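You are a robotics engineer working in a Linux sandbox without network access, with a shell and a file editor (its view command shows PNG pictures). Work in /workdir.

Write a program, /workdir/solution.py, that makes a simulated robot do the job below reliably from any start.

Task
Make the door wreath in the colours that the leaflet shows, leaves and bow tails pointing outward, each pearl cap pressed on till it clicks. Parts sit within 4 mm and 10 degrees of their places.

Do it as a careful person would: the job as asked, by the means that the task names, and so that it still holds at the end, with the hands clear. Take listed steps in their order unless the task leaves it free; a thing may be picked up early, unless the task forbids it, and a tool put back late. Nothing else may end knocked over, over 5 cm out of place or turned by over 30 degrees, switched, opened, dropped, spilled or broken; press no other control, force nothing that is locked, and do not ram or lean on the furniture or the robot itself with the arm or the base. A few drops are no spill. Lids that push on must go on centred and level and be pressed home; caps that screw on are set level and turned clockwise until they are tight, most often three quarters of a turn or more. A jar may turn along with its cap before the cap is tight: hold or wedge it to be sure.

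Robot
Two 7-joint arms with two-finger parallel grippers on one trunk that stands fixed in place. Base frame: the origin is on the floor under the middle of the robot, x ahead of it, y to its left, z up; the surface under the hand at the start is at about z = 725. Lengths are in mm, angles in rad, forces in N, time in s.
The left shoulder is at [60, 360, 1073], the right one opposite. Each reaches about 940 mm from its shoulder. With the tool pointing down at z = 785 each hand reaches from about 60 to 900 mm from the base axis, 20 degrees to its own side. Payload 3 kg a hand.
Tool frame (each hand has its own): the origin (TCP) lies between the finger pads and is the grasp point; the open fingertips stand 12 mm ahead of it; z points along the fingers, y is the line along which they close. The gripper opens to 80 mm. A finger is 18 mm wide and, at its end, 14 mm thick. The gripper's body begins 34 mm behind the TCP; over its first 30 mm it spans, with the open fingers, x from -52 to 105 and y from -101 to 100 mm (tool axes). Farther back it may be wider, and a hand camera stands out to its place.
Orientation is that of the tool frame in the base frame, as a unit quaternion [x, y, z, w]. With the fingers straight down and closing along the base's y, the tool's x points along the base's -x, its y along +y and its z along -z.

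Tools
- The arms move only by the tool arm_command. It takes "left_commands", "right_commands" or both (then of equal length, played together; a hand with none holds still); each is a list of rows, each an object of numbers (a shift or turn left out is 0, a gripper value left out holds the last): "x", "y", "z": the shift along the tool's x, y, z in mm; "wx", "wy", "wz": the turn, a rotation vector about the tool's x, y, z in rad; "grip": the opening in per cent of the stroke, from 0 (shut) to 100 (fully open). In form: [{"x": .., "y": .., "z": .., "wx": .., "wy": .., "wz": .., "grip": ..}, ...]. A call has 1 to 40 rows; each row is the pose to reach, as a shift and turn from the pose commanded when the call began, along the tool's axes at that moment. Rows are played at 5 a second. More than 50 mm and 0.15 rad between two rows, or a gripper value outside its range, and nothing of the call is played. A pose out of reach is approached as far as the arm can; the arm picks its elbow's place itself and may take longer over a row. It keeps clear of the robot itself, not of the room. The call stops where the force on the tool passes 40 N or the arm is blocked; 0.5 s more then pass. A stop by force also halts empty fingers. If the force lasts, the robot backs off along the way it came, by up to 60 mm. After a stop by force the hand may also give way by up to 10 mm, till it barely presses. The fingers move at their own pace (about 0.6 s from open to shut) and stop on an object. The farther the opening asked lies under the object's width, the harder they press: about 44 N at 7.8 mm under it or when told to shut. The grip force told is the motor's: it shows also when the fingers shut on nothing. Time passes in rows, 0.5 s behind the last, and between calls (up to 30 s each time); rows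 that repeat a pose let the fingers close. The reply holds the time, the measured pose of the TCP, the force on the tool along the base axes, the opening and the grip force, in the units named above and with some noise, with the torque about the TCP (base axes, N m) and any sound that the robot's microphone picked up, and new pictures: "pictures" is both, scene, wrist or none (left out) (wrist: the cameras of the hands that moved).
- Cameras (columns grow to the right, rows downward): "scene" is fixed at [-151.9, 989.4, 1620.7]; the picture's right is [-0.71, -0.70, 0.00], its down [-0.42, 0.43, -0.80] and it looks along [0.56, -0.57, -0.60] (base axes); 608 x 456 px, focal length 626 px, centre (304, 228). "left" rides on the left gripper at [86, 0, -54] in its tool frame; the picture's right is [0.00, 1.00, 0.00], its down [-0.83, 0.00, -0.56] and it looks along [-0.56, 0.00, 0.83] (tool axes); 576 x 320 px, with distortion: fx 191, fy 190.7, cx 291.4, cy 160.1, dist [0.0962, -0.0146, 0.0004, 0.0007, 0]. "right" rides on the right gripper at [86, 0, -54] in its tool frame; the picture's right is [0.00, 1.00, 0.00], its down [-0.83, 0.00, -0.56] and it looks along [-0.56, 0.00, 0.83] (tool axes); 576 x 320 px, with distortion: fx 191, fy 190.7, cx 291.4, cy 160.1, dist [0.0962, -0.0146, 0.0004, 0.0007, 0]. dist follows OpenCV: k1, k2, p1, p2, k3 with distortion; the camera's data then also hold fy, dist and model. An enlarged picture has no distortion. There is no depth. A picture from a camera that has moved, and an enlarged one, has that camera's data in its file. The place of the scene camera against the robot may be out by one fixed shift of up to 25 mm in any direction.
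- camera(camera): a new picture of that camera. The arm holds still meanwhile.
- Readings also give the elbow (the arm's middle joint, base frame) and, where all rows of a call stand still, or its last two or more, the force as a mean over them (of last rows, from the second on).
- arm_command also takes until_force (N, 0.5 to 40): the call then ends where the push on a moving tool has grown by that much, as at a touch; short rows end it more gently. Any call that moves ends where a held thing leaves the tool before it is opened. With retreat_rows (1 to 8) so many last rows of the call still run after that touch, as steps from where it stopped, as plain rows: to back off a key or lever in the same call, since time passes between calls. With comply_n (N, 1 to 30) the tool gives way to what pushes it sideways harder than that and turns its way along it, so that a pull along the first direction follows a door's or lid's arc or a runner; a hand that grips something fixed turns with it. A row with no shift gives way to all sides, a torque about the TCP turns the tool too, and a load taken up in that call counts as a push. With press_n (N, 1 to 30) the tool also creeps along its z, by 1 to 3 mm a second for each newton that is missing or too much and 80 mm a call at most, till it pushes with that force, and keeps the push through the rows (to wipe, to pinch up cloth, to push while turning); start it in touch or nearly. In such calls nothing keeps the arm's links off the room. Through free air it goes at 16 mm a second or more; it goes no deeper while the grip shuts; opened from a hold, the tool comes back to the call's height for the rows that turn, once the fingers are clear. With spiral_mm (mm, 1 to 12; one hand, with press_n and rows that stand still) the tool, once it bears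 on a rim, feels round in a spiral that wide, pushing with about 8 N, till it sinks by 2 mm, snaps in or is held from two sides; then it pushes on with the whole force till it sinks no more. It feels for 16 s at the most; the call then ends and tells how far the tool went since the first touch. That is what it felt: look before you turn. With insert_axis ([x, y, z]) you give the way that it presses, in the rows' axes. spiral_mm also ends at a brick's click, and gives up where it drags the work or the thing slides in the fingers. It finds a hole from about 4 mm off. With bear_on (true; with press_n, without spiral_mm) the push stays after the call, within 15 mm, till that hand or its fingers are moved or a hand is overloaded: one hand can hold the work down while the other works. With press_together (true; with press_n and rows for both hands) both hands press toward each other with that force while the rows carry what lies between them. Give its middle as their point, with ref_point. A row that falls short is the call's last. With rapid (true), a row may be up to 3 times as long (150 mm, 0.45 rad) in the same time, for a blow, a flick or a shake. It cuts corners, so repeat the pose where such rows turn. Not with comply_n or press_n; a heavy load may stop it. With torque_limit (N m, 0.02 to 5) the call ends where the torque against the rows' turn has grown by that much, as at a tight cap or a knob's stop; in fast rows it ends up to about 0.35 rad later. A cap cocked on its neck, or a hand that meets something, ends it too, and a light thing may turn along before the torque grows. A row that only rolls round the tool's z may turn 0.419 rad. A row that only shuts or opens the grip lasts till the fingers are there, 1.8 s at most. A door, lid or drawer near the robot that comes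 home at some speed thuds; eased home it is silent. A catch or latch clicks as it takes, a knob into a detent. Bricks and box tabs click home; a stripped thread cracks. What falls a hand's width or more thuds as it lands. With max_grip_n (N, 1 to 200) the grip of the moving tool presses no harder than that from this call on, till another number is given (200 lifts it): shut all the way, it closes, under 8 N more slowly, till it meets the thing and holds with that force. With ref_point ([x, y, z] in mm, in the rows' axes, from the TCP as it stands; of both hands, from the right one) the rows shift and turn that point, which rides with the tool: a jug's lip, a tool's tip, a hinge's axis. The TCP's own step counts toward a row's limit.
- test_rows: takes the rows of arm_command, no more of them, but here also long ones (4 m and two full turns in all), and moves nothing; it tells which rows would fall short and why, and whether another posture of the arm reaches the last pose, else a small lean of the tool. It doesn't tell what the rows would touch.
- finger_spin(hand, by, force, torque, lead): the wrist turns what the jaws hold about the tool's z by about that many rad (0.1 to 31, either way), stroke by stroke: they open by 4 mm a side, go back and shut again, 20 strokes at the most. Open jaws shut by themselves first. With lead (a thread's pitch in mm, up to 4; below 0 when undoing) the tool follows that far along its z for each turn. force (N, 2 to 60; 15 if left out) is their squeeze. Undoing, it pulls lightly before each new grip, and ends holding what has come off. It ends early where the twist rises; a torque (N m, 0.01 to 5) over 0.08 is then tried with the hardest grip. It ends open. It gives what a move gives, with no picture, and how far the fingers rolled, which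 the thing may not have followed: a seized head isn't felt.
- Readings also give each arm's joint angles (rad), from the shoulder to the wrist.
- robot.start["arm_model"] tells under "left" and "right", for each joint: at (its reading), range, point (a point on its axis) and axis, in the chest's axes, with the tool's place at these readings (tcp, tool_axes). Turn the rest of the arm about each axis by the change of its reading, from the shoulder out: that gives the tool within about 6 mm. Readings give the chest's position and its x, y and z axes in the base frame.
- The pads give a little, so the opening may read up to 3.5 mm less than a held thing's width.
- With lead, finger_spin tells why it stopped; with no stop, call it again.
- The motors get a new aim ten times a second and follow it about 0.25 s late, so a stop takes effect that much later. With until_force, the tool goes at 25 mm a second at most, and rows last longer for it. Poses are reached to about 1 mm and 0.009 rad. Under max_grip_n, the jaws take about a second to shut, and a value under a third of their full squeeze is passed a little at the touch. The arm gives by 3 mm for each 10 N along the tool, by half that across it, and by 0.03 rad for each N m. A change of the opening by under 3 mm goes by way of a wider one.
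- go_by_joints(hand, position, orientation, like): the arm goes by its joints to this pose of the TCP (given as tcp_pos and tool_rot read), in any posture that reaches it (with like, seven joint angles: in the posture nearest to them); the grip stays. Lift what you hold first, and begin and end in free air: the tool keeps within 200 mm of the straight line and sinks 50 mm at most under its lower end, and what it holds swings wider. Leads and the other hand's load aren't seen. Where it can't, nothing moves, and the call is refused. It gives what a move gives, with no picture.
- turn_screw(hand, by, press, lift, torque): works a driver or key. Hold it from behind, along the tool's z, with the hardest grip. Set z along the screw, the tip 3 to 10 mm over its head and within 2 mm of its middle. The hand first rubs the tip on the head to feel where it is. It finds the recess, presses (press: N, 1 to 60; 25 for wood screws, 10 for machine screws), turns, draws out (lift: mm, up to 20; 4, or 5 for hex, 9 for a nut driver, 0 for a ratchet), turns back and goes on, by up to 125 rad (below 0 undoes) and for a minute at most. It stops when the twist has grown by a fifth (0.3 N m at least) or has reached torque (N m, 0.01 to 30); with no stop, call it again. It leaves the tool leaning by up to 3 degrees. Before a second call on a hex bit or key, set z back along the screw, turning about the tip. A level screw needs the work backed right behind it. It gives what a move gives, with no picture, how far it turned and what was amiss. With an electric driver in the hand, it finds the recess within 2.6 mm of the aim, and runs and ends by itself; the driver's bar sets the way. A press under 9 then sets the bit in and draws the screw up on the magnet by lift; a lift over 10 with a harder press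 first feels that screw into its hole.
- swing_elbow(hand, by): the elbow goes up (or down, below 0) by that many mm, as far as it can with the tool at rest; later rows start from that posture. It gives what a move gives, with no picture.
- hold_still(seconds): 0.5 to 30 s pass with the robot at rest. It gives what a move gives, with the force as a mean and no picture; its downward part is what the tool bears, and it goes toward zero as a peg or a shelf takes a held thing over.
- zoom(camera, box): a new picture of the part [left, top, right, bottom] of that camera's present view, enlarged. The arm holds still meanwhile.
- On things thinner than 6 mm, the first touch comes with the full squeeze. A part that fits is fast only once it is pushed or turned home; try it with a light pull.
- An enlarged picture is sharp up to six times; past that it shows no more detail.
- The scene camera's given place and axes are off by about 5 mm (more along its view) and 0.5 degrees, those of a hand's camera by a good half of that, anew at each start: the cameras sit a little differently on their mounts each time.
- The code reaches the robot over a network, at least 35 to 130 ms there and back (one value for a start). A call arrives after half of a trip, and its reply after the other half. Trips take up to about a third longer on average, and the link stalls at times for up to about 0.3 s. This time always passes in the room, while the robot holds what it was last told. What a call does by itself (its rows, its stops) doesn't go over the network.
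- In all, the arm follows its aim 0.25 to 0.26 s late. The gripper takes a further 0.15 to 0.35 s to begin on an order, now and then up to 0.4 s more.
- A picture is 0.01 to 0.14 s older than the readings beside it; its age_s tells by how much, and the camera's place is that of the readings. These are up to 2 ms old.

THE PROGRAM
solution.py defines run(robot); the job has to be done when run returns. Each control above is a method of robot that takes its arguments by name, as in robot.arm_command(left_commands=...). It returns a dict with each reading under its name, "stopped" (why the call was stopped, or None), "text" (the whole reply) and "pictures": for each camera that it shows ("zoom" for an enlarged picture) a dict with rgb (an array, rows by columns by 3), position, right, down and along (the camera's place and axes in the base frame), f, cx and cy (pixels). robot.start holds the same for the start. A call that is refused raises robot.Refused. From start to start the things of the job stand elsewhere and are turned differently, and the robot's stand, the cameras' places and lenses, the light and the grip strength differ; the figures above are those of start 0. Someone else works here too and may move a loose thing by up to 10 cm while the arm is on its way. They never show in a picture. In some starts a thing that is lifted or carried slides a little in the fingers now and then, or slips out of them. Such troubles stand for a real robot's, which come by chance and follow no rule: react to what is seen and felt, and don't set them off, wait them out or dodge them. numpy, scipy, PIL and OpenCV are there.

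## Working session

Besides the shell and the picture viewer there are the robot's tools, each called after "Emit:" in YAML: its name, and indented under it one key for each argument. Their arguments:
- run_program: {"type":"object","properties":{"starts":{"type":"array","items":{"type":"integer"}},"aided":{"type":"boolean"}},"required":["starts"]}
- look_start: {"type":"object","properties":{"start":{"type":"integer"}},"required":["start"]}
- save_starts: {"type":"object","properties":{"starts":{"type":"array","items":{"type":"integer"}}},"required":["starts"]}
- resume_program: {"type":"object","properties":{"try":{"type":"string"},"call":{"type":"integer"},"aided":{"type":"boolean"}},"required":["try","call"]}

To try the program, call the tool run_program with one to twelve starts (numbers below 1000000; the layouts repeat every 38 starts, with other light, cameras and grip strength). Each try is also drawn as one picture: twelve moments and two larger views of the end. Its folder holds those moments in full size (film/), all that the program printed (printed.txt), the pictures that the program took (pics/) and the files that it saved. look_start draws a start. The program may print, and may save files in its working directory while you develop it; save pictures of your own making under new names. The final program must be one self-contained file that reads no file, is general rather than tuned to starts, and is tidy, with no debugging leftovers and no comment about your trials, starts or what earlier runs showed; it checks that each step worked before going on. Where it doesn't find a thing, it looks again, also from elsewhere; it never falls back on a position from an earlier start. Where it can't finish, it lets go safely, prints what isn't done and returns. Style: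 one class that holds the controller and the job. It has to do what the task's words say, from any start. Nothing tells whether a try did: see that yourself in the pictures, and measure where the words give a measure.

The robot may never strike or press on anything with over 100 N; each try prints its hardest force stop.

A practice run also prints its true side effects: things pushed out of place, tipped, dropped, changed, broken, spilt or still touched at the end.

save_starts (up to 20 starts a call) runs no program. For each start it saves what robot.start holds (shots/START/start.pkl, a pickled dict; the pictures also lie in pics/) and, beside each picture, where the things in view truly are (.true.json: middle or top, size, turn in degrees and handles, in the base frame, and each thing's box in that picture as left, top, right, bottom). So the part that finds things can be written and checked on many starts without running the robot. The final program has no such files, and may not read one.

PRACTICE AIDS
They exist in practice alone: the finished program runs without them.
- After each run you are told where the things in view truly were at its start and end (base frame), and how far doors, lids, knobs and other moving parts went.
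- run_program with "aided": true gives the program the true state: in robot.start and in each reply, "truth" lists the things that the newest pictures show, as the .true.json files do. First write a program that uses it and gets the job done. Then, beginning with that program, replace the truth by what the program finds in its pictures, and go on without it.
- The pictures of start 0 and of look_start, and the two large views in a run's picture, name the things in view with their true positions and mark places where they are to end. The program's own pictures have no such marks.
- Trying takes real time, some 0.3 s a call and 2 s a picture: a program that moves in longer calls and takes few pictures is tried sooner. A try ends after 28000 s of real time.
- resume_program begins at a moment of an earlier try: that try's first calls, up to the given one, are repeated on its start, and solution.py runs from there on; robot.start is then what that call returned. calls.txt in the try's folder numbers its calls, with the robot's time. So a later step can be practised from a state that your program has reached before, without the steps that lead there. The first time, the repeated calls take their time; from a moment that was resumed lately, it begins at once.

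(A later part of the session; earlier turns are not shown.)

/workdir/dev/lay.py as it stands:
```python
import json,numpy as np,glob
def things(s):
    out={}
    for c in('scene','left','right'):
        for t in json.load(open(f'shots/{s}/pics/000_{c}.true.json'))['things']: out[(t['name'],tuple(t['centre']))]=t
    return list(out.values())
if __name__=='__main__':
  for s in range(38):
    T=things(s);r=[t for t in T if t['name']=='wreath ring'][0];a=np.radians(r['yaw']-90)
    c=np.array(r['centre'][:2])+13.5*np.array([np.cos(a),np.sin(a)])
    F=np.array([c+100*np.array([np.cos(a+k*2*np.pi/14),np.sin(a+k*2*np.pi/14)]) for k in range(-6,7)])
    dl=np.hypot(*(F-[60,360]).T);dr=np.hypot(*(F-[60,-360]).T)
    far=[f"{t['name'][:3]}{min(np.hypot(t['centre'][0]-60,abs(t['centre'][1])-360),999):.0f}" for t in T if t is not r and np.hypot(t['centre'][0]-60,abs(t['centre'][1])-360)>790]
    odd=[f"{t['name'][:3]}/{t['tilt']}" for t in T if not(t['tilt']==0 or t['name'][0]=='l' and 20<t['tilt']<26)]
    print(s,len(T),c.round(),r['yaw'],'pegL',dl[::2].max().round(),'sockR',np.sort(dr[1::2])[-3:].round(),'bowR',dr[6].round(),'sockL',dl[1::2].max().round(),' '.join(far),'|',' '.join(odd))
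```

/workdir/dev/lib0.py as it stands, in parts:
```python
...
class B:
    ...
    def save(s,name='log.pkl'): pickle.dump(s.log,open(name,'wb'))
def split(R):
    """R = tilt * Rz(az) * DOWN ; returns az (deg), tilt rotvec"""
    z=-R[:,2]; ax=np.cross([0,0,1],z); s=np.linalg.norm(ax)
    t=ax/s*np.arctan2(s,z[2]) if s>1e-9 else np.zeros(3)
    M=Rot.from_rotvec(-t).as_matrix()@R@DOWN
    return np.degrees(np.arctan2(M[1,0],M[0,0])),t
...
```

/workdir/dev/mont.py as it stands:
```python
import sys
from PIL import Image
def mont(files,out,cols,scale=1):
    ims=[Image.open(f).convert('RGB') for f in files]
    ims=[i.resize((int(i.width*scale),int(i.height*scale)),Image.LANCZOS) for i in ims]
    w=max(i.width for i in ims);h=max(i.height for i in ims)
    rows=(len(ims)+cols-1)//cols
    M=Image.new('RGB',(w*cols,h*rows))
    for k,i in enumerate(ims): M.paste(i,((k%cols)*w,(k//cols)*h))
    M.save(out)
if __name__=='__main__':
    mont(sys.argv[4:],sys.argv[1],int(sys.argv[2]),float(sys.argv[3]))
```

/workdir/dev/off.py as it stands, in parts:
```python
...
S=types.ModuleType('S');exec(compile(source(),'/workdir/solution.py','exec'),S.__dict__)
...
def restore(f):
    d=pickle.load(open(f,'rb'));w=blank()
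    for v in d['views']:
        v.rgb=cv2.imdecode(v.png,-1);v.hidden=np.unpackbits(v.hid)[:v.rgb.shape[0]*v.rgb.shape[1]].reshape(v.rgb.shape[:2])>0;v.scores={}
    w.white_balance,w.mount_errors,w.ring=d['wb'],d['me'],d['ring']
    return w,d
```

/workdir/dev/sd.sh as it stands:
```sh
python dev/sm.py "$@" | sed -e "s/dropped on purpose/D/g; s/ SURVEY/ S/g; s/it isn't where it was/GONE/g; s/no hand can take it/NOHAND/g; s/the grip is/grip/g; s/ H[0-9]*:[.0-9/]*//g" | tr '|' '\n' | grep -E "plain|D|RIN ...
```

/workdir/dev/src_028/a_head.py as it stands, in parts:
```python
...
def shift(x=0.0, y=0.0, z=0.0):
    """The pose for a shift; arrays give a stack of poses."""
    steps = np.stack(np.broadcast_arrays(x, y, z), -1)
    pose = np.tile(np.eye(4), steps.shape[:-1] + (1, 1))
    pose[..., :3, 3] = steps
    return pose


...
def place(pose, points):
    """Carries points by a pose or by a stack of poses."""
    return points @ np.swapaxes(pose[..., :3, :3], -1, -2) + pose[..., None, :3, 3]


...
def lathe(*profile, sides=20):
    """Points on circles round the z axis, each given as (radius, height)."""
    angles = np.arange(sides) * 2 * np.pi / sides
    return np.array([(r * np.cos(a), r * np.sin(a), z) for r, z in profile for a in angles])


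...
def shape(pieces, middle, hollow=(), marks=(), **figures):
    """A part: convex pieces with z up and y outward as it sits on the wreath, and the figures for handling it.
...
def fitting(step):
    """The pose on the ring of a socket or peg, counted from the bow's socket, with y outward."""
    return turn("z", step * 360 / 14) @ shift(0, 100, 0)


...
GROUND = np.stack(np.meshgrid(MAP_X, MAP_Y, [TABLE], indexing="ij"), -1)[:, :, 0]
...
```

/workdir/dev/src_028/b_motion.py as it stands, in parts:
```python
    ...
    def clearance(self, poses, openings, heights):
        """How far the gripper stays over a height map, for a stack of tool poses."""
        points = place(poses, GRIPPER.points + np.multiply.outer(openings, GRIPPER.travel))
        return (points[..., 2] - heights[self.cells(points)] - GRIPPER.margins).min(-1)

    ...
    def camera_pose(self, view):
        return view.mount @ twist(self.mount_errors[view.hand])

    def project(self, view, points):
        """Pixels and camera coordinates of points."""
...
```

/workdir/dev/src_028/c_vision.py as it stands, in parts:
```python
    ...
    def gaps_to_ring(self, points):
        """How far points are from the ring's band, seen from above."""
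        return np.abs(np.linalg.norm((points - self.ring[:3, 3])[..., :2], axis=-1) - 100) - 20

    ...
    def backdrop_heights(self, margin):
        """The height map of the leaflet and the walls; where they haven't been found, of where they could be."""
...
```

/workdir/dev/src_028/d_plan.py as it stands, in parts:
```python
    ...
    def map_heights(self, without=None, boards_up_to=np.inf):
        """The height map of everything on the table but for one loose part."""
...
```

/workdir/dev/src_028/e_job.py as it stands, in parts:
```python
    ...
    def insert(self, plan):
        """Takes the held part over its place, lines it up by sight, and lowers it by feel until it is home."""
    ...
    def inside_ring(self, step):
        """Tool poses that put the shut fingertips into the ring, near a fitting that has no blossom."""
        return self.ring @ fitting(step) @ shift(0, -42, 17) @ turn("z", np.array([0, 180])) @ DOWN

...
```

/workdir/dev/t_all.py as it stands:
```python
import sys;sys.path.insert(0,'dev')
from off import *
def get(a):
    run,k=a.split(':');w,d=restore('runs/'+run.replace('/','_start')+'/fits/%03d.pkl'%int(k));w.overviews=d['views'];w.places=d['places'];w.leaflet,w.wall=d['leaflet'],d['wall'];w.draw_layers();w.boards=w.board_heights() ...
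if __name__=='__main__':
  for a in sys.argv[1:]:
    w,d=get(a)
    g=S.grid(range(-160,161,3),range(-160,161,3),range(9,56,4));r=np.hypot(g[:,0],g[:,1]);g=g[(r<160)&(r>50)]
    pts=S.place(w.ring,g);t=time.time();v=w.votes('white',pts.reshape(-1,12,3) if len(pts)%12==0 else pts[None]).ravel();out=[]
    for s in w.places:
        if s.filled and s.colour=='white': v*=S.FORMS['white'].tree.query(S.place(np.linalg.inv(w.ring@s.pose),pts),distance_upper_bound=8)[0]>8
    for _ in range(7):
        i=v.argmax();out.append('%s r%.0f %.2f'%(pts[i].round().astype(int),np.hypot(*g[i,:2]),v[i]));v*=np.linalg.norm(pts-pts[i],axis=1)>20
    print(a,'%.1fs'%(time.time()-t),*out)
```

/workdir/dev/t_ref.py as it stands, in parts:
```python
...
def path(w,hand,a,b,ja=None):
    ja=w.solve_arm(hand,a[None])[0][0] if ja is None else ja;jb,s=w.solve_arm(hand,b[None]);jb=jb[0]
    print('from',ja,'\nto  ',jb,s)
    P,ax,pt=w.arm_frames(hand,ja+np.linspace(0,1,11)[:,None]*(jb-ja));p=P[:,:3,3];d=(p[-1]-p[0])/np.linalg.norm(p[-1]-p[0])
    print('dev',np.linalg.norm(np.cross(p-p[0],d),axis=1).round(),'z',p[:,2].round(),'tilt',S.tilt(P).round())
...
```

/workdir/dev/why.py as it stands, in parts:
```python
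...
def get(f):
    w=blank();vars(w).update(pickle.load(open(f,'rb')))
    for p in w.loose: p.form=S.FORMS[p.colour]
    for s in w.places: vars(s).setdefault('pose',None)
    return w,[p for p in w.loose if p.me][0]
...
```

View /tmp/m.png

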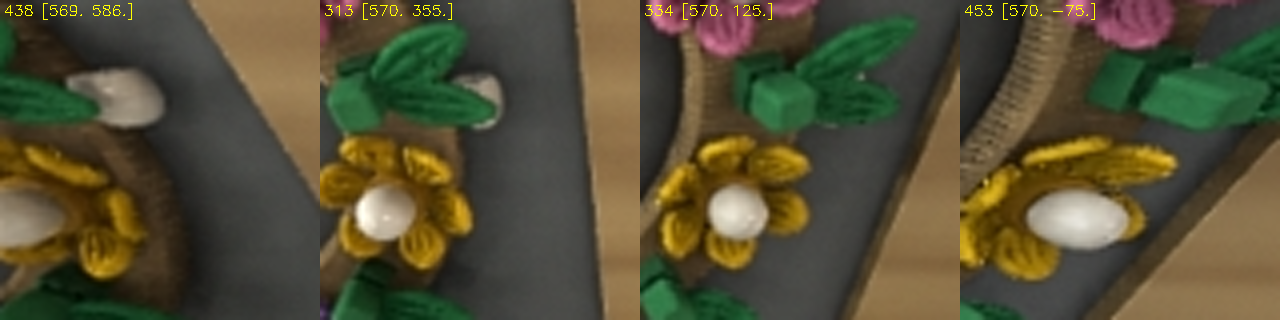

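```bash
cd /workdir; bash dev/sd.sh 028/9; bash dev/sd.sh 028/10; cat dev/t_rel.py | head -30; ls runs/028_start10/fits | grep plan | tr '\n' ' '; ls runs/028_start9/fits | grep plan | tr '\n' ' '; ls runs/028_start10/pics | grep scene.png; grep -E "DRAWRING|ring now" runs/028_start{9,10}/trace.txt
```

```text
028_start9 17 plain; #1461 clearing the hands True clock 2331 cpu 156 rss 310
 gre #224 r1 leafs,506,91,733,r145,23 !#236 D 
 yel #438 l4 yellow,636,57,745,r74,54 !#451 D 
 yel S NONE RING5.0/35.0 R79:.59 
 pur #623 l6 purple,736,77,744,r73,48 !#636 D 
 whi #763 r2  !#777 D 
 whi S #831 r2 ipp !#856 it doesn't seem to be home 
 whi #882 l-2 pearl,576,203,734,r135,0 !#895 D 
 whi S #949 rRELAY c6.9 t10/10 !#959 grip 0 mm wide 
 whi #997 l-6  !#1009 D 
 whi #1114 l4 pearl,701,5,759,r106,6 !#1126 D 
 whi L177:.23 L178:.38 L179:.29 !#1213 GONE 
 whi S NONE !#1271 NOHAND 
028_start10 12 plain; #1469 clearing the hands True clock 2528 cpu 299 rss 314
gre #155 l1 leafs,618,202,739,r127,44 !#169 D 
 yel #384 l-4 yellow,531,42,761,r101,59 !#397 D 
 pur #504 l-6 purple,450,94,743,r73,45 !#517 D 
 pur S #571 lRELAY c14.2 t45/35 !#581 it slipped in the fingers 
 pur NONE !#666 NOHAND 
 pur NONE !#672 NOHAND 
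 whi #767 lRELAY c12.6 t19/30 !#777 it slipped in the fingers 
 whi S #831 l4  !#843 D 
 whi #929 l2 pearl,530,236,756,r102,41 !#943 D 
 whi S #997 lRELAY c9.5 t22/47 !#1005 grip 0 mm wide 
 whi #1039 l6 pearl,436,132,734,r65,130 !#1051 D 
 whi S NONE NONE NONE !#1112 NOHAND 
 whi NONE NONE NONE !#1118 NOHAND 
 whi #1124 lRELAY c5.4 t23/45 !#1132 grip 0 mm wide 
 whi NONE NONE NONE !#1214 NOHAND 
 whi NONE !#1220 NOHAND 
import sys;sys.path.insert(0,'dev')
from why import *
import tracemalloc
def desc(p,r):
    if r is None: return 'NONE'
    u=r.target[2,:3];return "%s %s c%.1f w%.0f tilt %.0f/%.0f up(%.0f,%.0f) z%.2f grasp %s closing %s"%(r.hand,r.place.step if r.place else 'R',r.cost,r.width,S.tilt(p.pose@r.grasp),S.tilt(r.target@r.grasp),*np.degrees(np.arcsin(u[:2])),u[2],r.grasp[:3,3].round(1),r.grasp[:3,1].round(2))
if __name__=='__main__':
  for a in sys.argv[1:]:
    r,ks=a.split(':')
    for k in ks.split(','):
        w,p=get('runs/%s/fits/%03d_plan.pkl'%(r.replace('/','_start'),int(k)));p.moves=0;w.setbacks=[];t=time.time()
        print(r,k,p.point.round(),'t%.0f'%np.degrees(np.arccos(p.pose[2,2])),desc(p,w.plan(p,w.free_places(p.colour))),'%.1fs'%(time.time()-t))
087_plan.pkl 098_plan.pkl 099_plan.pkl 100_plan.pkl 101_plan.pkl 102_plan.pkl 103_plan.pkl 104_plan.pkl 105_plan.pkl 106_plan.pkl 107_plan.pkl 108_plan.pkl 109_plan.pkl 121_plan.pkl 140_plan.pkl 154_plan.pkl 155_plan.pkl 156_plan.pkl 157_plan.pkl 160_plan.pkl 163_plan.pkl 173_plan.pkl 174_plan.pkl 175_plan.pkl 176_plan.pkl 177_plan.pkl 178_plan.pkl 179_plan.pkl 180_plan.pkl 181_plan.pkl 182_plan.pkl 183_plan.pkl 184_plan.pkl 185_plan.pkl 204_plan.pkl 205_plan.pkl 206_plan.pkl 207_plan.pkl 208_plan.pkl 209_plan.pkl 210_plan.pkl 211_plan.pkl 212_plan.pkl 213_plan.pkl 214_plan.pkl 215_plan.pkl 216_plan.pkl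 217_plan.pkl 218_plan.pkl 219_plan.pkl 220_plan.pkl 221_plan.pkl 222_plan.pkl 223_plan.pkl 224_plan.pkl 225_plan.pkl 226_plan.pkl 227_plan.pkl 228_plan.pkl 005_plan.pkl 008_plan.pkl 050_plan.pkl 078_plan.pkl 080_plan.pkl 108_plan.pkl 142_plan.pkl 156_plan.pkl 182_plan.pkl 184_plan.pkl 186_plan.pkl 188_plan.pkl 189_plan.pkl 190_plan.pkl 191_plan.pkl 192_plan.pkl 193_plan.pkl 194_plan.pkl 195_plan.pkl 217_plan.pkl 218_plan.pkl 219_plan.pkl 220_plan.pkl 221_plan.pkl 222_plan.pkl 223_plan.pkl 224_plan.pkl 225_plan.pkl 226_plan.pkl 227_plan.pkl 228_plan.pkl 000_scene.png
1006_scene.png
1116_scene.png
202_scene.png
445_scene.png
569_scene.png
904_scene.png
runs/028_start9/trace.txt:DRAWRING #504 5.0 35.0 [646.8 130.6 725. ] y89 t0
runs/028_start9/trace.txt:  ring now [668.6 104.9 725. ] y88 t0
```

```bash
cd /workdir; cat dev/why.py | head -30; cat > /tmp/a.py <<'E'
import sys;sys.path.insert(0,'dev')
from t_rel import *
for a in sys.argv[1:]:
    r,k=a.split(':');w,p=get('runs/%s/fits/%03d_plan.pkl'%(r.replace('/','_start'),int(k)))
    print(a,p.colour,p.point.round(),'in ring',S.place(np.linalg.inv(w.ring),p.point[None]).round(),'low',p.cloud[:,2].min(),[(o.colour,o.point.round()) for o in w.loose if w.gaps_to_ring(o.point)<60])
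    gaps=w.gaps_to_ring(p.cloud);heights=w.map_heights()
    th=[S.GROUND[w.boards>725],S.GROUND[w.backdrop_heights(50)>725],np.concatenate([o.cloud for o in w.loose])]
    for step in (0,7)+S.SOCKETS:
        print(step,'cl %.1f'%w.clearance(w.inside_ring(step),0,heights).min(),*['| %d g%.0f %s'%(far,np.mean(w.gaps_to_ring(p.cloud-m)-gaps),[int((w.gaps_to_ring(t-m)<0).sum()-(w.gaps_to_ring(t)<0).sum()) for t in th]) for far in (15,25,35) for m in [far*(w.ring@S.fitting(step))[:3,1]]])
E
python /tmp/a.py 028/10:098 028/10:154 028/10:157 028/9:184; python dev/mont.py /tmp/m.png 2 1.2 runs/028_start10/pics/1116_scene.png runs/028_start10/film/11*.png runs/028_start9/film/11*.png runs/028_start9/fits/184_locate.jpg
```

```text
import sys;sys.path.insert(0,'/workdir/dev')
from off import *
def get(f):
    w=blank();vars(w).update(pickle.load(open(f,'rb')))
    for p in w.loose: p.form=S.FORMS[p.colour]
    for s in w.places: vars(s).setdefault('pose',None)
    return w,[p for p in w.loose if p.me][0]
def why(w,p,more=0):
    H=w.map_heights(p);print(p.colour,p.point,'tilt',np.degrees(np.arccos(p.pose[2,2])).round(),'yaw',yaw(p.pose),'setbacks',len(w.setbacks_of(p)))
    for hand in S.HANDS:
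      for name,o in[('std',p.form.grasps)]+[('rough%d'%k,w.rough_grasps(p,hand,k)) for k in(0,-20,20,-40,40)]:
        idx=np.flatnonzero((p.pose@o.poses)[:,2,2]<-.45);tools=p.pose@o.poses[idx]
        room=w.working_room(tools,o.widths[idx],w.map_heights(p,p.cloud[:,2].min()));j,s=w.solve_arm(hand,tools);ok=np.isfinite(s)
        pk=w.plan_picks(p,hand,o,H);r=len(pk.costs) and w.plan_relay(p,pk,H);q=len(pk.costs) and name=='std' and w.free_places(p.colour) and w.plan_seating(p,pk,w.free_places(p.colour),H)
        print(hand,name,len(idx),'clear',(room>0).sum(),'reach',ok.sum(),'both',(ok&(room>0)).sum(),'bestroom',np.sort(room[ok])[::-1][:4],'picks',np.sort(pk.costs)[:3],'relay',r and round(r.cost,1),'seat',q and round(q.cost,1))
        if more:
            for i in np.flatnonzero(ok)[np.argsort(-room[ok])[:more]]: print('    tilt %.0f yaw %.0f room %.1f'%(S.tilt(tools[i]),yaw(tools[i]),room[i]),tools[i,:3,3],tools[i,:3,2])
    im=np.repeat(np.clip((w.map_heights()-725)*5,0,255).astype(np.uint8)[...,None],3,2);cv2.imwrite('/workdir/dev/m1.png',im[::-1,::-1])
if __name__=='__main__': why(*get(sys.argv[1]),int(sys.argv[2]) if len(sys.argv)>2 else 0)
028/10:098 purple [454.  85. 742.] in ring [[ 40. -59.  17.]] low 723.2860109333172 [('purple', array([454.,  85., 742.]))]
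0 cl 4.4 | 15 g-12 [0, 0, 967] | 25 g-17 [0, 0, 1408] | 35 g-17 [0, 0, 1487]
7 cl -6.2 | 15 g12 [0, 0, -746] | 25 g18 [0, 0, -746] | 35 g24 [0, 0, -746]
1 cl 1.3 | 15 g-14 [0, 0, 1099] | 25 g-18 [0, 0, 1463] | 35 g-15 [0, 0, 1265]
-1 cl 2.2 | 15 g-8 [0, 0, 680] | 25 g-14 [0, 0, 1101] | 35 g-17 [0, 0, 1378]
3 cl 3.1 | 15 g-11 [0, 0, 945] | 25 g-17 [0, 0, 1283] | 35 g-17 [0, 0, 1520]
-3 cl 2.3 | 15 g4 [0, 0, -328] | 25 g5 [0, 0, -351] | 35 g4 [0, 0, -272]
5 cl 1.2 | 15 g-0 [0, 0, 1] | 25 g-2 [0, 0, 158] | 35 g-5 [0, 0, 433]
-5 cl -18.3 | 15 g14 [0, 0, -746] | 25 g23 [0, 0, -746] | 35 g31 [0, 0, -746]
028/10:154 white [436. 133. 735.] in ring [[-10. -64.  10.]] low 724.8580104056582 [('white', array([436., 133., 735.])), ('white', array([523., 248., 754.])), ('purple', array([454.,  88., 738.]))]
0 cl 4.4 | 15 g-15 [0, 0, 524] | 25 g-25 [0, 0, 966] | 35 g-31 [0, 0, 1003]
7 cl -28.6 | 15 g15 [0, 0, -76] | 25 g24 [0, 0, -97] | 35 g34 [0, 0, -100]
1 cl 1.1 | 15 g-13 [0, 0, 452] | 25 g-22 [0, 0, 928] | 35 g-30 [0, 0, 1001]
-1 cl 1.1 | 15 g-14 [0, 0, 456] | 25 g-24 [0, 0, 888] | 35 g-31 [0, 0, 953]
3 cl 2.2 | 15 g-3 [0, 0, 148] | 25 g-6 [0, 0, 251] | 35 g-11 [0, 0, 458]
-3 cl 0.8 | 15 g-7 [0, 0, -75] | 25 g-13 [0, 0, 136] | 35 g-19 [0, 0, 468]
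5 cl 0.8 | 15 g10 [0, 0, 10] | 25 g15 [0, 0, 40] | 35 g19 [0, 0, 78]
-5 cl -28.6 | 15 g6 [0, 0, -100] | 25 g8 [0, 0, -100] | 35 g9 [0, 0, -100]
028/10:157 white [522. 248. 752.] in ring [[-103.   46.   27.]] low 741.382084892932 [('white', array([436., 133., 734.])), ('white', array([522., 248., 752.])), ('purple', array([452.,  87., 742.]))]
0 cl 4.4 | 15 g-5 [0, 0, 1406] | 25 g-7 [0, 0, 2176] | 35 g-8 [0, 0, 2326]
7 cl -15.8 | 15 g7 [0, 0, -914] | 25 g12 [0, 0, -1172] | 35 g18 [0, 0, -1299]
1 cl 1.1 | 15 g-8 [0, 0, 1422] | 25 g-7 [0, 0, 2210] | 35 g-1 [0, 0, 2140]
-1 cl 1.1 | 15 g1 [0, 0, 1014] | 25 g4 [0, 0, 1733] | 35 g6 [0, 0, 1875]
3 cl 2.2 | 15 g-8 [0, 0, 966] | 25 g-0 [0, 0, 1389] | 35 g9 [0, 0, 1385]
-3 cl 0.8 | 15 g12 [0, 0, -770] | 25 g21 [0, 0, -711] | 35 g30 [0, 0, -321]
5 cl 0.8 | 15 g-6 [0, 0, 81] | 25 g-8 [0, 0, 186] | 35 g-8 [0, 0, 442]
-5 cl -15.9 | 15 g15 [0, 0, -1251] | 25 g24 [0, 0, -1299] | 35 g34 [0, 0, -1299]
028/9:184 white [577. 200. 733.] in ring [[90. 94.  8.]] low 725.4209593758882 [('white', array([577., 200., 733.]))]
0 cl 4.4 | 15 g-10 [0, -10, 345] | 25 g-17 [0, -10, 624] | 35 g-23 [0, -10, 688]
7 cl 4.4 | 15 g11 [0, 334, 0] | 25 g19 [0, 673, 0] | 35 g27 [0, 1078, 0]
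1 cl 2.0 | 15 g-5 [0, -10, 80] | 25 g-7 [0, -10, 173] | 35 g-8 [0, -10, 221]
-1 cl 2.0 | 15 g-14 [0, -10, 526] | 25 g-23 [0, -10, 688] | 35 g-26 [0, -10, 688]
3 cl 1.5 | 15 g8 [0, -10, 0] | 25 g14 [28, -10, 0] | 35 g21 [214, -10, 0]
-3 cl 2.6 | 15 g-12 [0, -9, 445] | 25 g-20 [0, -10, 688] | 35 g-26 [0, -10, 688]
5 cl 1.2 | 15 g15 [0, 144, 0] | 25 g25 [0, 280, 0] | 35 g35 [106, 442, 0]
-5 cl 1.9 | 15 g-0 [0, 213, 0] | 25 g0 [0, 422, 0] | 35 g2 [0, 681, 0]
```

View /tmp/m.png

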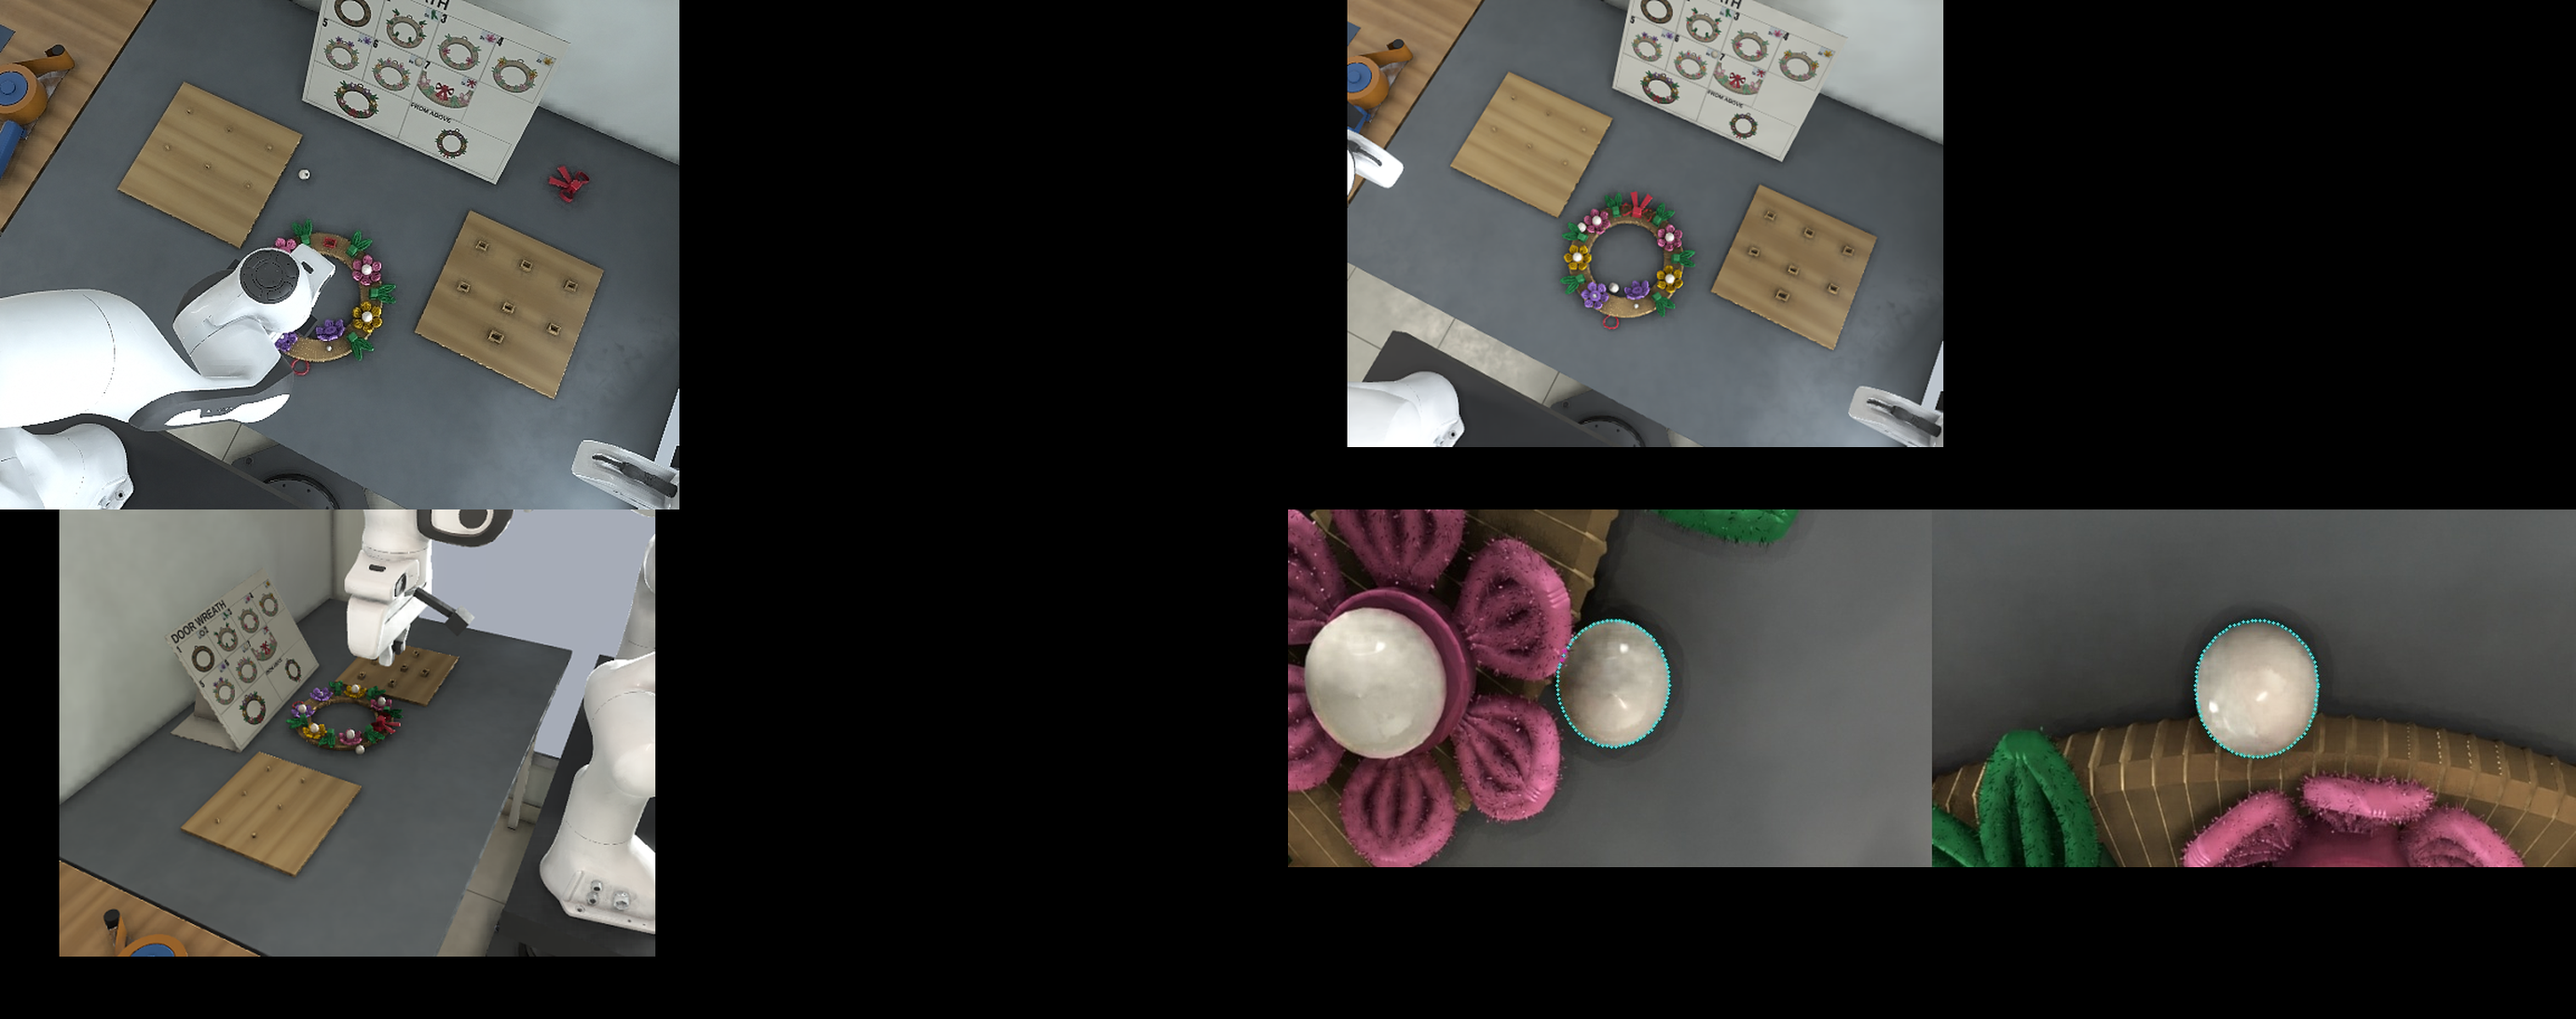

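```bash
cd /workdir; grep -A9 DRAWRING runs/028_start{9,23,14}/trace.txt | grep -E "draw_ring|DRAW|now" | cut -c1-150 | head -20; cat > /tmp/a.py <<'E'
import sys;sys.path.insert(0,'dev')
from t_all import *
ims=[]
for f in sorted(glob.glob('runs/028_start23/fits/*.pkl')):
    if 'plan' in f: continue
    w,d=restore(f)
    for v in d['views']:
        if v.lens is not None: continue
        c=S.place(w.ring,np.array([[0,-134,7.]]));px,seen=w.project(v,c);x,y=px[0].round().astype(int);s=v.focus[0]/seen[0,2];r=int(26*s)
        if r<x<v.rgb.shape[1]-r and r<y<v.rgb.shape[0]-r and not v.hidden[y-r:y+r,x-r:x+r].any():
            ray=c[0]-w.camera_pose(v)[:3,3];ray/=np.linalg.norm(ray)
            im=cv2.resize(v.rgb[y-r:y+r,x-r:x+r],(400,400),interpolation=cv2.INTER_CUBIC)
            for z,col in((2,(0,255,255)),(7,(255,255,0)),(12,(0,255,0))):
                for p in w.project(v,S.place(w.ring@S.shift(0,-132,z),S.lathe((14,0),sides=24)))[0]: cv2.circle(im,tuple(((p-[x-r,y-r])*200/r).round().astype(int)),1,col,-1)
            ims.append((ray[2],s,im))
ims.sort(key=lambda a:-a[0]);ch=[ims[i] for i in np.linspace(0,len(ims)-1,8).astype(int)];print([(round(a,2),round(b,1)) for a,b,_ in ch]);save([i[2] for i in ch],4,'/tmp/m.png',0)
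E
python /tmp/a.py
```

```text
runs/028_start9/trace.txt:DRAWRING #504 5.0 35.0 [646.8 130.6 725. ] y89 t0
runs/028_start9/trace.txt-  #505 draw_ring/set_opening r [609.1  20.7 834.7] F [-0.3  0.3 -0.2] w 0.3 
runs/028_start9/trace.txt-  #507 draw_ring/slide r [683.4  85.2 742. ] F [ 0.4 -0.2  0.3] w 0.3 
runs/028_start9/trace.txt-  #508 draw_ring/slide r [708.3  51.4 743.1] F [-0.9  2.4  1.6] w 0.3 
runs/028_start9/trace.txt-  #509 draw_ring/slide r [704.7  56.2 740.9] F [-0.3  0.2  0.7] w 0.3 
runs/028_start9/trace.txt-  ring now [668.6 104.9 725. ] y88 t0
runs/028_start23/trace.txt:DRAWRING #1120 7.0 35.0 [528.4  35.1 725. ] y103 t0
runs/028_start23/trace.txt-  #1121 draw_ring/set_opening l [ 390.1  479.9 1169.8] F [-0.2 -0.3  0.4] w 0.0 
runs/028_start23/trace.txt-  #1124 draw_ring/slide l [585.  48. 742.] F [ 0.  -0.4 -0.1] w 0.0 
runs/028_start23/trace.txt-  #1125 draw_ring/slide l [626.   56.3 742.5] F [-1.2 -1.   1.1] w 0.0 
runs/028_start23/trace.txt-  #1126 draw_ring/slide l [620.8  55.3 741.9] F [-0.5  0.   0.3] w 0.0 
runs/028_start23/trace.txt-  ring now [560.2  43.1 725. ] y102 t0
[(np.float64(-0.44), np.float64(1.9)), (np.float64(-0.6), np.float64(2.0)), (np.float64(-0.61), np.float64(0.9)), (np.float64(-0.7), np.float64(2.1)), (np.float64(-0.77), np.float64(2.3)), (np.float64(-0.82), np.float64(1.6)), (np.float64(-0.82), np.float64(1.6)), (np.float64(-0.91), np.float64(1.0))]
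```

View /tmp/m.png

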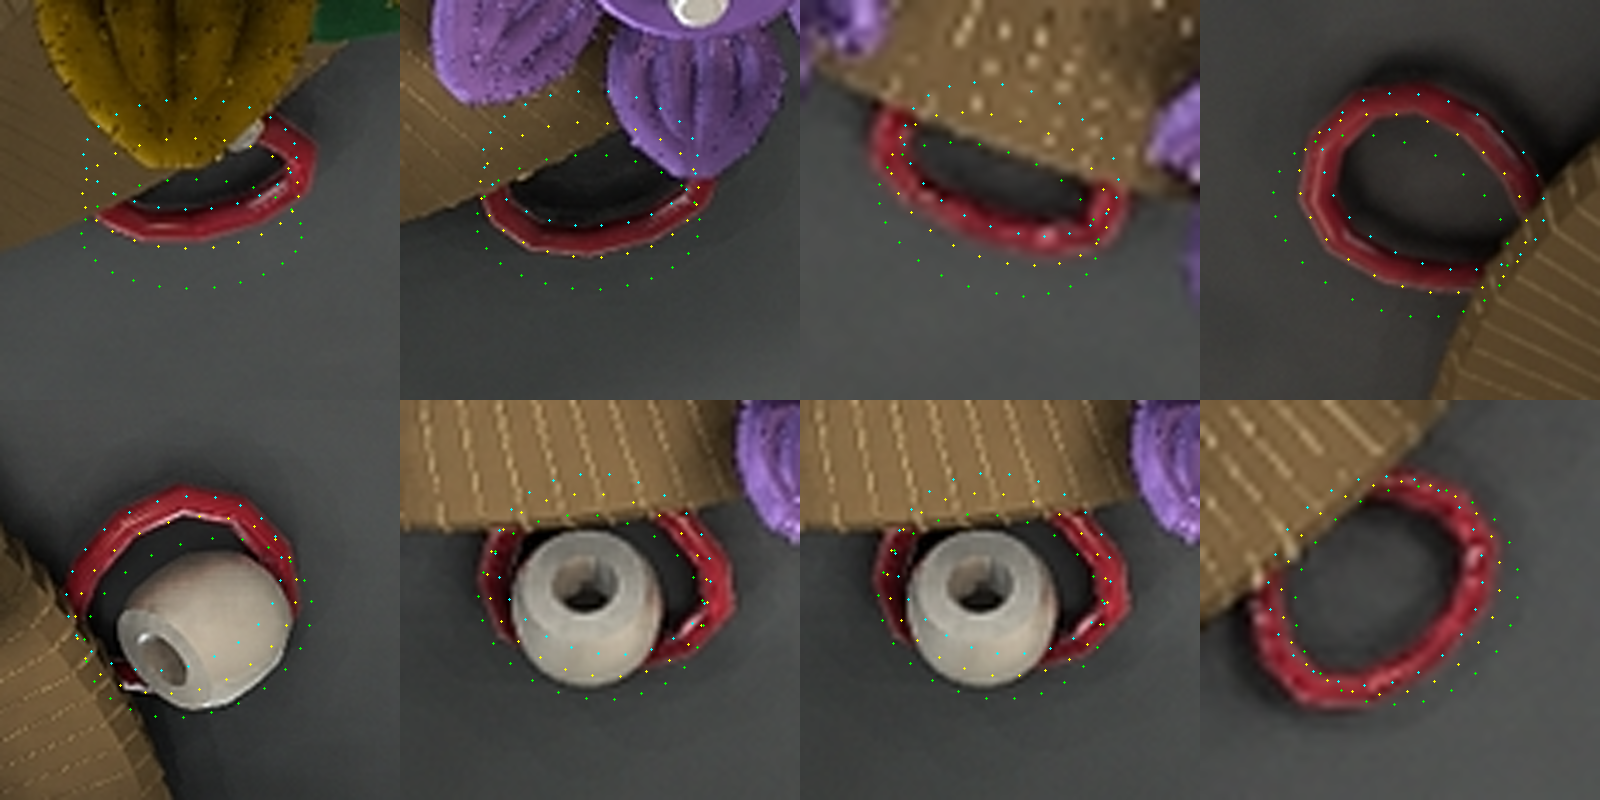

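```bash
cd /workdir; cat dev/resume.py; cat dev/ed.py; sed -n 1,60p dev/mock.py; grep -l "make_room\|DRAWRING" runs/02[0-5]*/trace.txt | head -20; grep -c . runs/028_start10/calls.txt; sed -n '1050,1056p' runs/028_start10/calls.txt | cut -c1-150
```

```text
"""python dev/resume.py 017/96 101 [extra code]: dev build that starts from the saved state of an earlier try"""
import sys,os;sys.path.insert(0,'/workdir/dev')
from build import source
r=sys.argv[1].replace('/','_start');k=int(sys.argv[2]);n=r.split('start')[1]
s=source()+open('/workdir/dev/trace.py').read()+'''
def run(robot):
    base = pickle.load(open('/workdir/shots/%s/start.pkl', 'rb'))
    robot.start = {**base, **{k: v for k, v in robot.start.items() if k != 'pictures'}}
    self = WreathMaker(robot); d = pickle.load(open('/workdir/runs/%s/fits/%03d.pkl', 'rb')); vars(self).update(pickle.load(open('/workdir/runs/%s/fits/%03d_plan.pkl', 'rb')))
    self.white_balance, self.mount_errors = d['wb'], d['me']; self.setbacks = []; self.map_is_fresh = self.calibrated = self.ring_measured = True
    for p in self.loose: p.form = FORMS[p.colour]; p.pose = None
    me = [p for p in self.loose if p.me][0]; self.update_heights()
    %s
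    for _ in range(4):
        if self.free_places(me.colour): self.attempt(me.colour + ' part', self.get_ready, lambda: self.move_a_part(me.colour))
    self.clear_hands()
'''%(n,r,k,r,k,sys.argv[3] if len(sys.argv)>3 else 'pass')
open('/workdir/solution.py','w').write(s);compile(s,'s','exec')
def sub(p,*pairs):
    p='/workdir/dev/src/'+p+'.py';s=open(p).read()
    for a,b in zip(pairs[::2],pairs[1::2]):
        assert a in s,a
        s=s.replace(a,b)
    open(p,'w').write(s)
def between(p,a,b,new):
    p='/workdir/dev/src/'+p+'.py';s=open(p).read();i=s.index(a);j=s.index(b,i) if b else len(s)
    open(p,'w').write(s[:i]+new+s[j:])
"""kinematic dry run of the whole job: real maps, oracle vision"""
import sys;sys.path.insert(0,'/workdir/dev')
from off import *
from lay import things
import re,collections,traceback
R=S.Record;COL={'leaf':'green','ribb':'red','pear':'white','pink':'pink','yell':'yellow','purp':'purple'}
def sources():
    src={}
    for f in FILES: src[int(f.split('start')[1][:-8])]=f
    for d in sorted(glob.glob('runs/01[2-9]_*')+glob.glob('runs/0[2-9]*')):
        maps=sorted(glob.glob(d+'/fits/00[12]_map.png'))
        if maps and not d.endswith('017_start45'): src[int(d.split('start')[1])%38]=maps[-1].replace('_map.png','.pkl')
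    return src
class Bot:
    class Refused(Exception): pass
    def __init__(s,start): s.start=start;s.n=0;s.r=dict(start);s.r['text']='';s.r['stopped']=None;s.legs=0
    def put(s,h,j):
        P=s.w.arm_frames(h,j[None])[0][0];s.r[h+'_joint angles']=j;s.r[h+'_tcp_pos']=P[:3,3];s.r[h+'_tool_rot']=S.Rotation.from_matrix(P[:3,:3]).as_quat();s.r[h+'_contact_force']=[0,0,0]
    def go_by_joints(s,hand,position,orientation,like):
        s.legs+=1;j=np.array(like);P=s.w.arm_frames(hand,j[None])[0][0]
        if np.linalg.norm(P[:3,3]-position)>1: print('   unreachable',hand,np.round(position),j);raise s.Refused('x')
        s.put(hand,j);return s.r
    def arm_command(s,**k):
        h='left' if 'left_commands' in k else 'right';row=k[h+'_commands'][-1]
        if 'grip' in row: s.r[h+'_grip_width']=row['grip']*.8 or s.width
        elif row:
            P=s.w.tool(h)@S.twist([row[a] for a in('x','y','z','wx','wy','wz')]);j,st=s.w.solve_arm(h,P[None],s.w.joints(h));s.put(h,j[0])
            if np.linalg.norm(s.r[h+'_tcp_pos']-P[:3,3])>3: print('   short %.0f'%np.linalg.norm(s.r[h+'_tcp_pos']-P[:3,3]),[f.name for f in traceback.extract_stack()][-5:-3])
        s.r['text']='heard: snap' if 'press_n' in k else '';return s.r
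    def hold_still(s,**k): return s.r
def run(n,f):
    bot=Bot(pickle.load(open(f'shots/{n}/start.pkl','rb')));w=bot.w=S.WreathMaker(bot);out=[]
    w.wide_view=lambda h:None;w.close_view=lambda *a:R(tool=w.tool(a[0]))
    if f:
        if f.endswith('log.pkl'): o,_=load(f)
        else: o,d=restore(f);o.overviews=d['views'];o.draw_layers();o.find_backdrop()
    class Stop(Exception): pass
    def draw():
        if not f: raise Stop
        w.layers=o.layers;w.fit_leaflet=lambda:setattr(w,"leaflet",o.leaflet)
    w.balance_colours=lambda:None;w.draw_layers=draw;w.calibrate=lambda v:1;w.follow_ring=lambda *a:None;w.measure_held=lambda:None;w.blossom_order=lambda v:['pink','yellow','purple']
    w.align=lambda views,bodies,pose,*a:R(pose=pose,share=1);T=things(n);moved={}
    def fit(views,c,point):
        for q in moved.get(c,[]):
            if np.linalg.norm(S.place(q,S.FORMS[c].middle[None])[0]-point)<5: return R(pose=q,share=1)
        t=min([t for t in T if COL.get(t['name'][:4])==c]+[dict(centre=[0,0,0])],key=lambda t:np.linalg.norm(point-t['centre']))
        if np.linalg.norm(point-t['centre'])>25: t=dict(centre=np.r_[point[:2],w.boards[w.cells(point)].clip(0,733)+9],yaw=0)
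        form=S.FORMS[c];Q=S.turn('z',t['yaw']+{'red':180,'green':0}.get(c,30))@form.rests[0];pts=form.corners;mid=(pts.min(0)+pts.max(0))/2
        return R(pose=S.shift(*(t['centre']-S.place(Q,mid[None])[0]))@Q,share=1)
    w.fit_part=fit
    def wrap(name,g): old=getattr(w,name);setattr(w,name,lambda *a,**k:g(old,*a,**k))
    def pick(old,part,plan):
        bot.width=plan.width-.8;(plan.place is None or plan.cost>2.5) and out.append('%s:%s%s(%.1f)'%(part.colour[0],plan.hand[0],plan.place.step if plan.place else 'R',plan.cost));old(part,plan)
    def lay(old,*a): h=w.held;moved.setdefault(h.part.colour,[]).append(w.tool(h.hand)@h.pose);old(*a)
    def route(old,*a):
        r=old(*a)
        if r[1]>0 and sys._getframe(2).f_code.co_name=='travel': out.append('risk%.1f@%s%s'%(r[1],sys._getframe(3).f_code.co_name,w.arm_frames(a[0],a[1][None])[0][0,:3,3].round()))
        return r
    def stock(old):
        keep=w.loose;old()
1469
1050 1675.9 s arm_command
1051 1676.0 s camera
1052 1678.7 s go_by_joints
1053 1679.8 s hold_still
1054 1679.9 s camera
1055 1681.8 s go_by_joints
1056 1682.9 s hold_still
```

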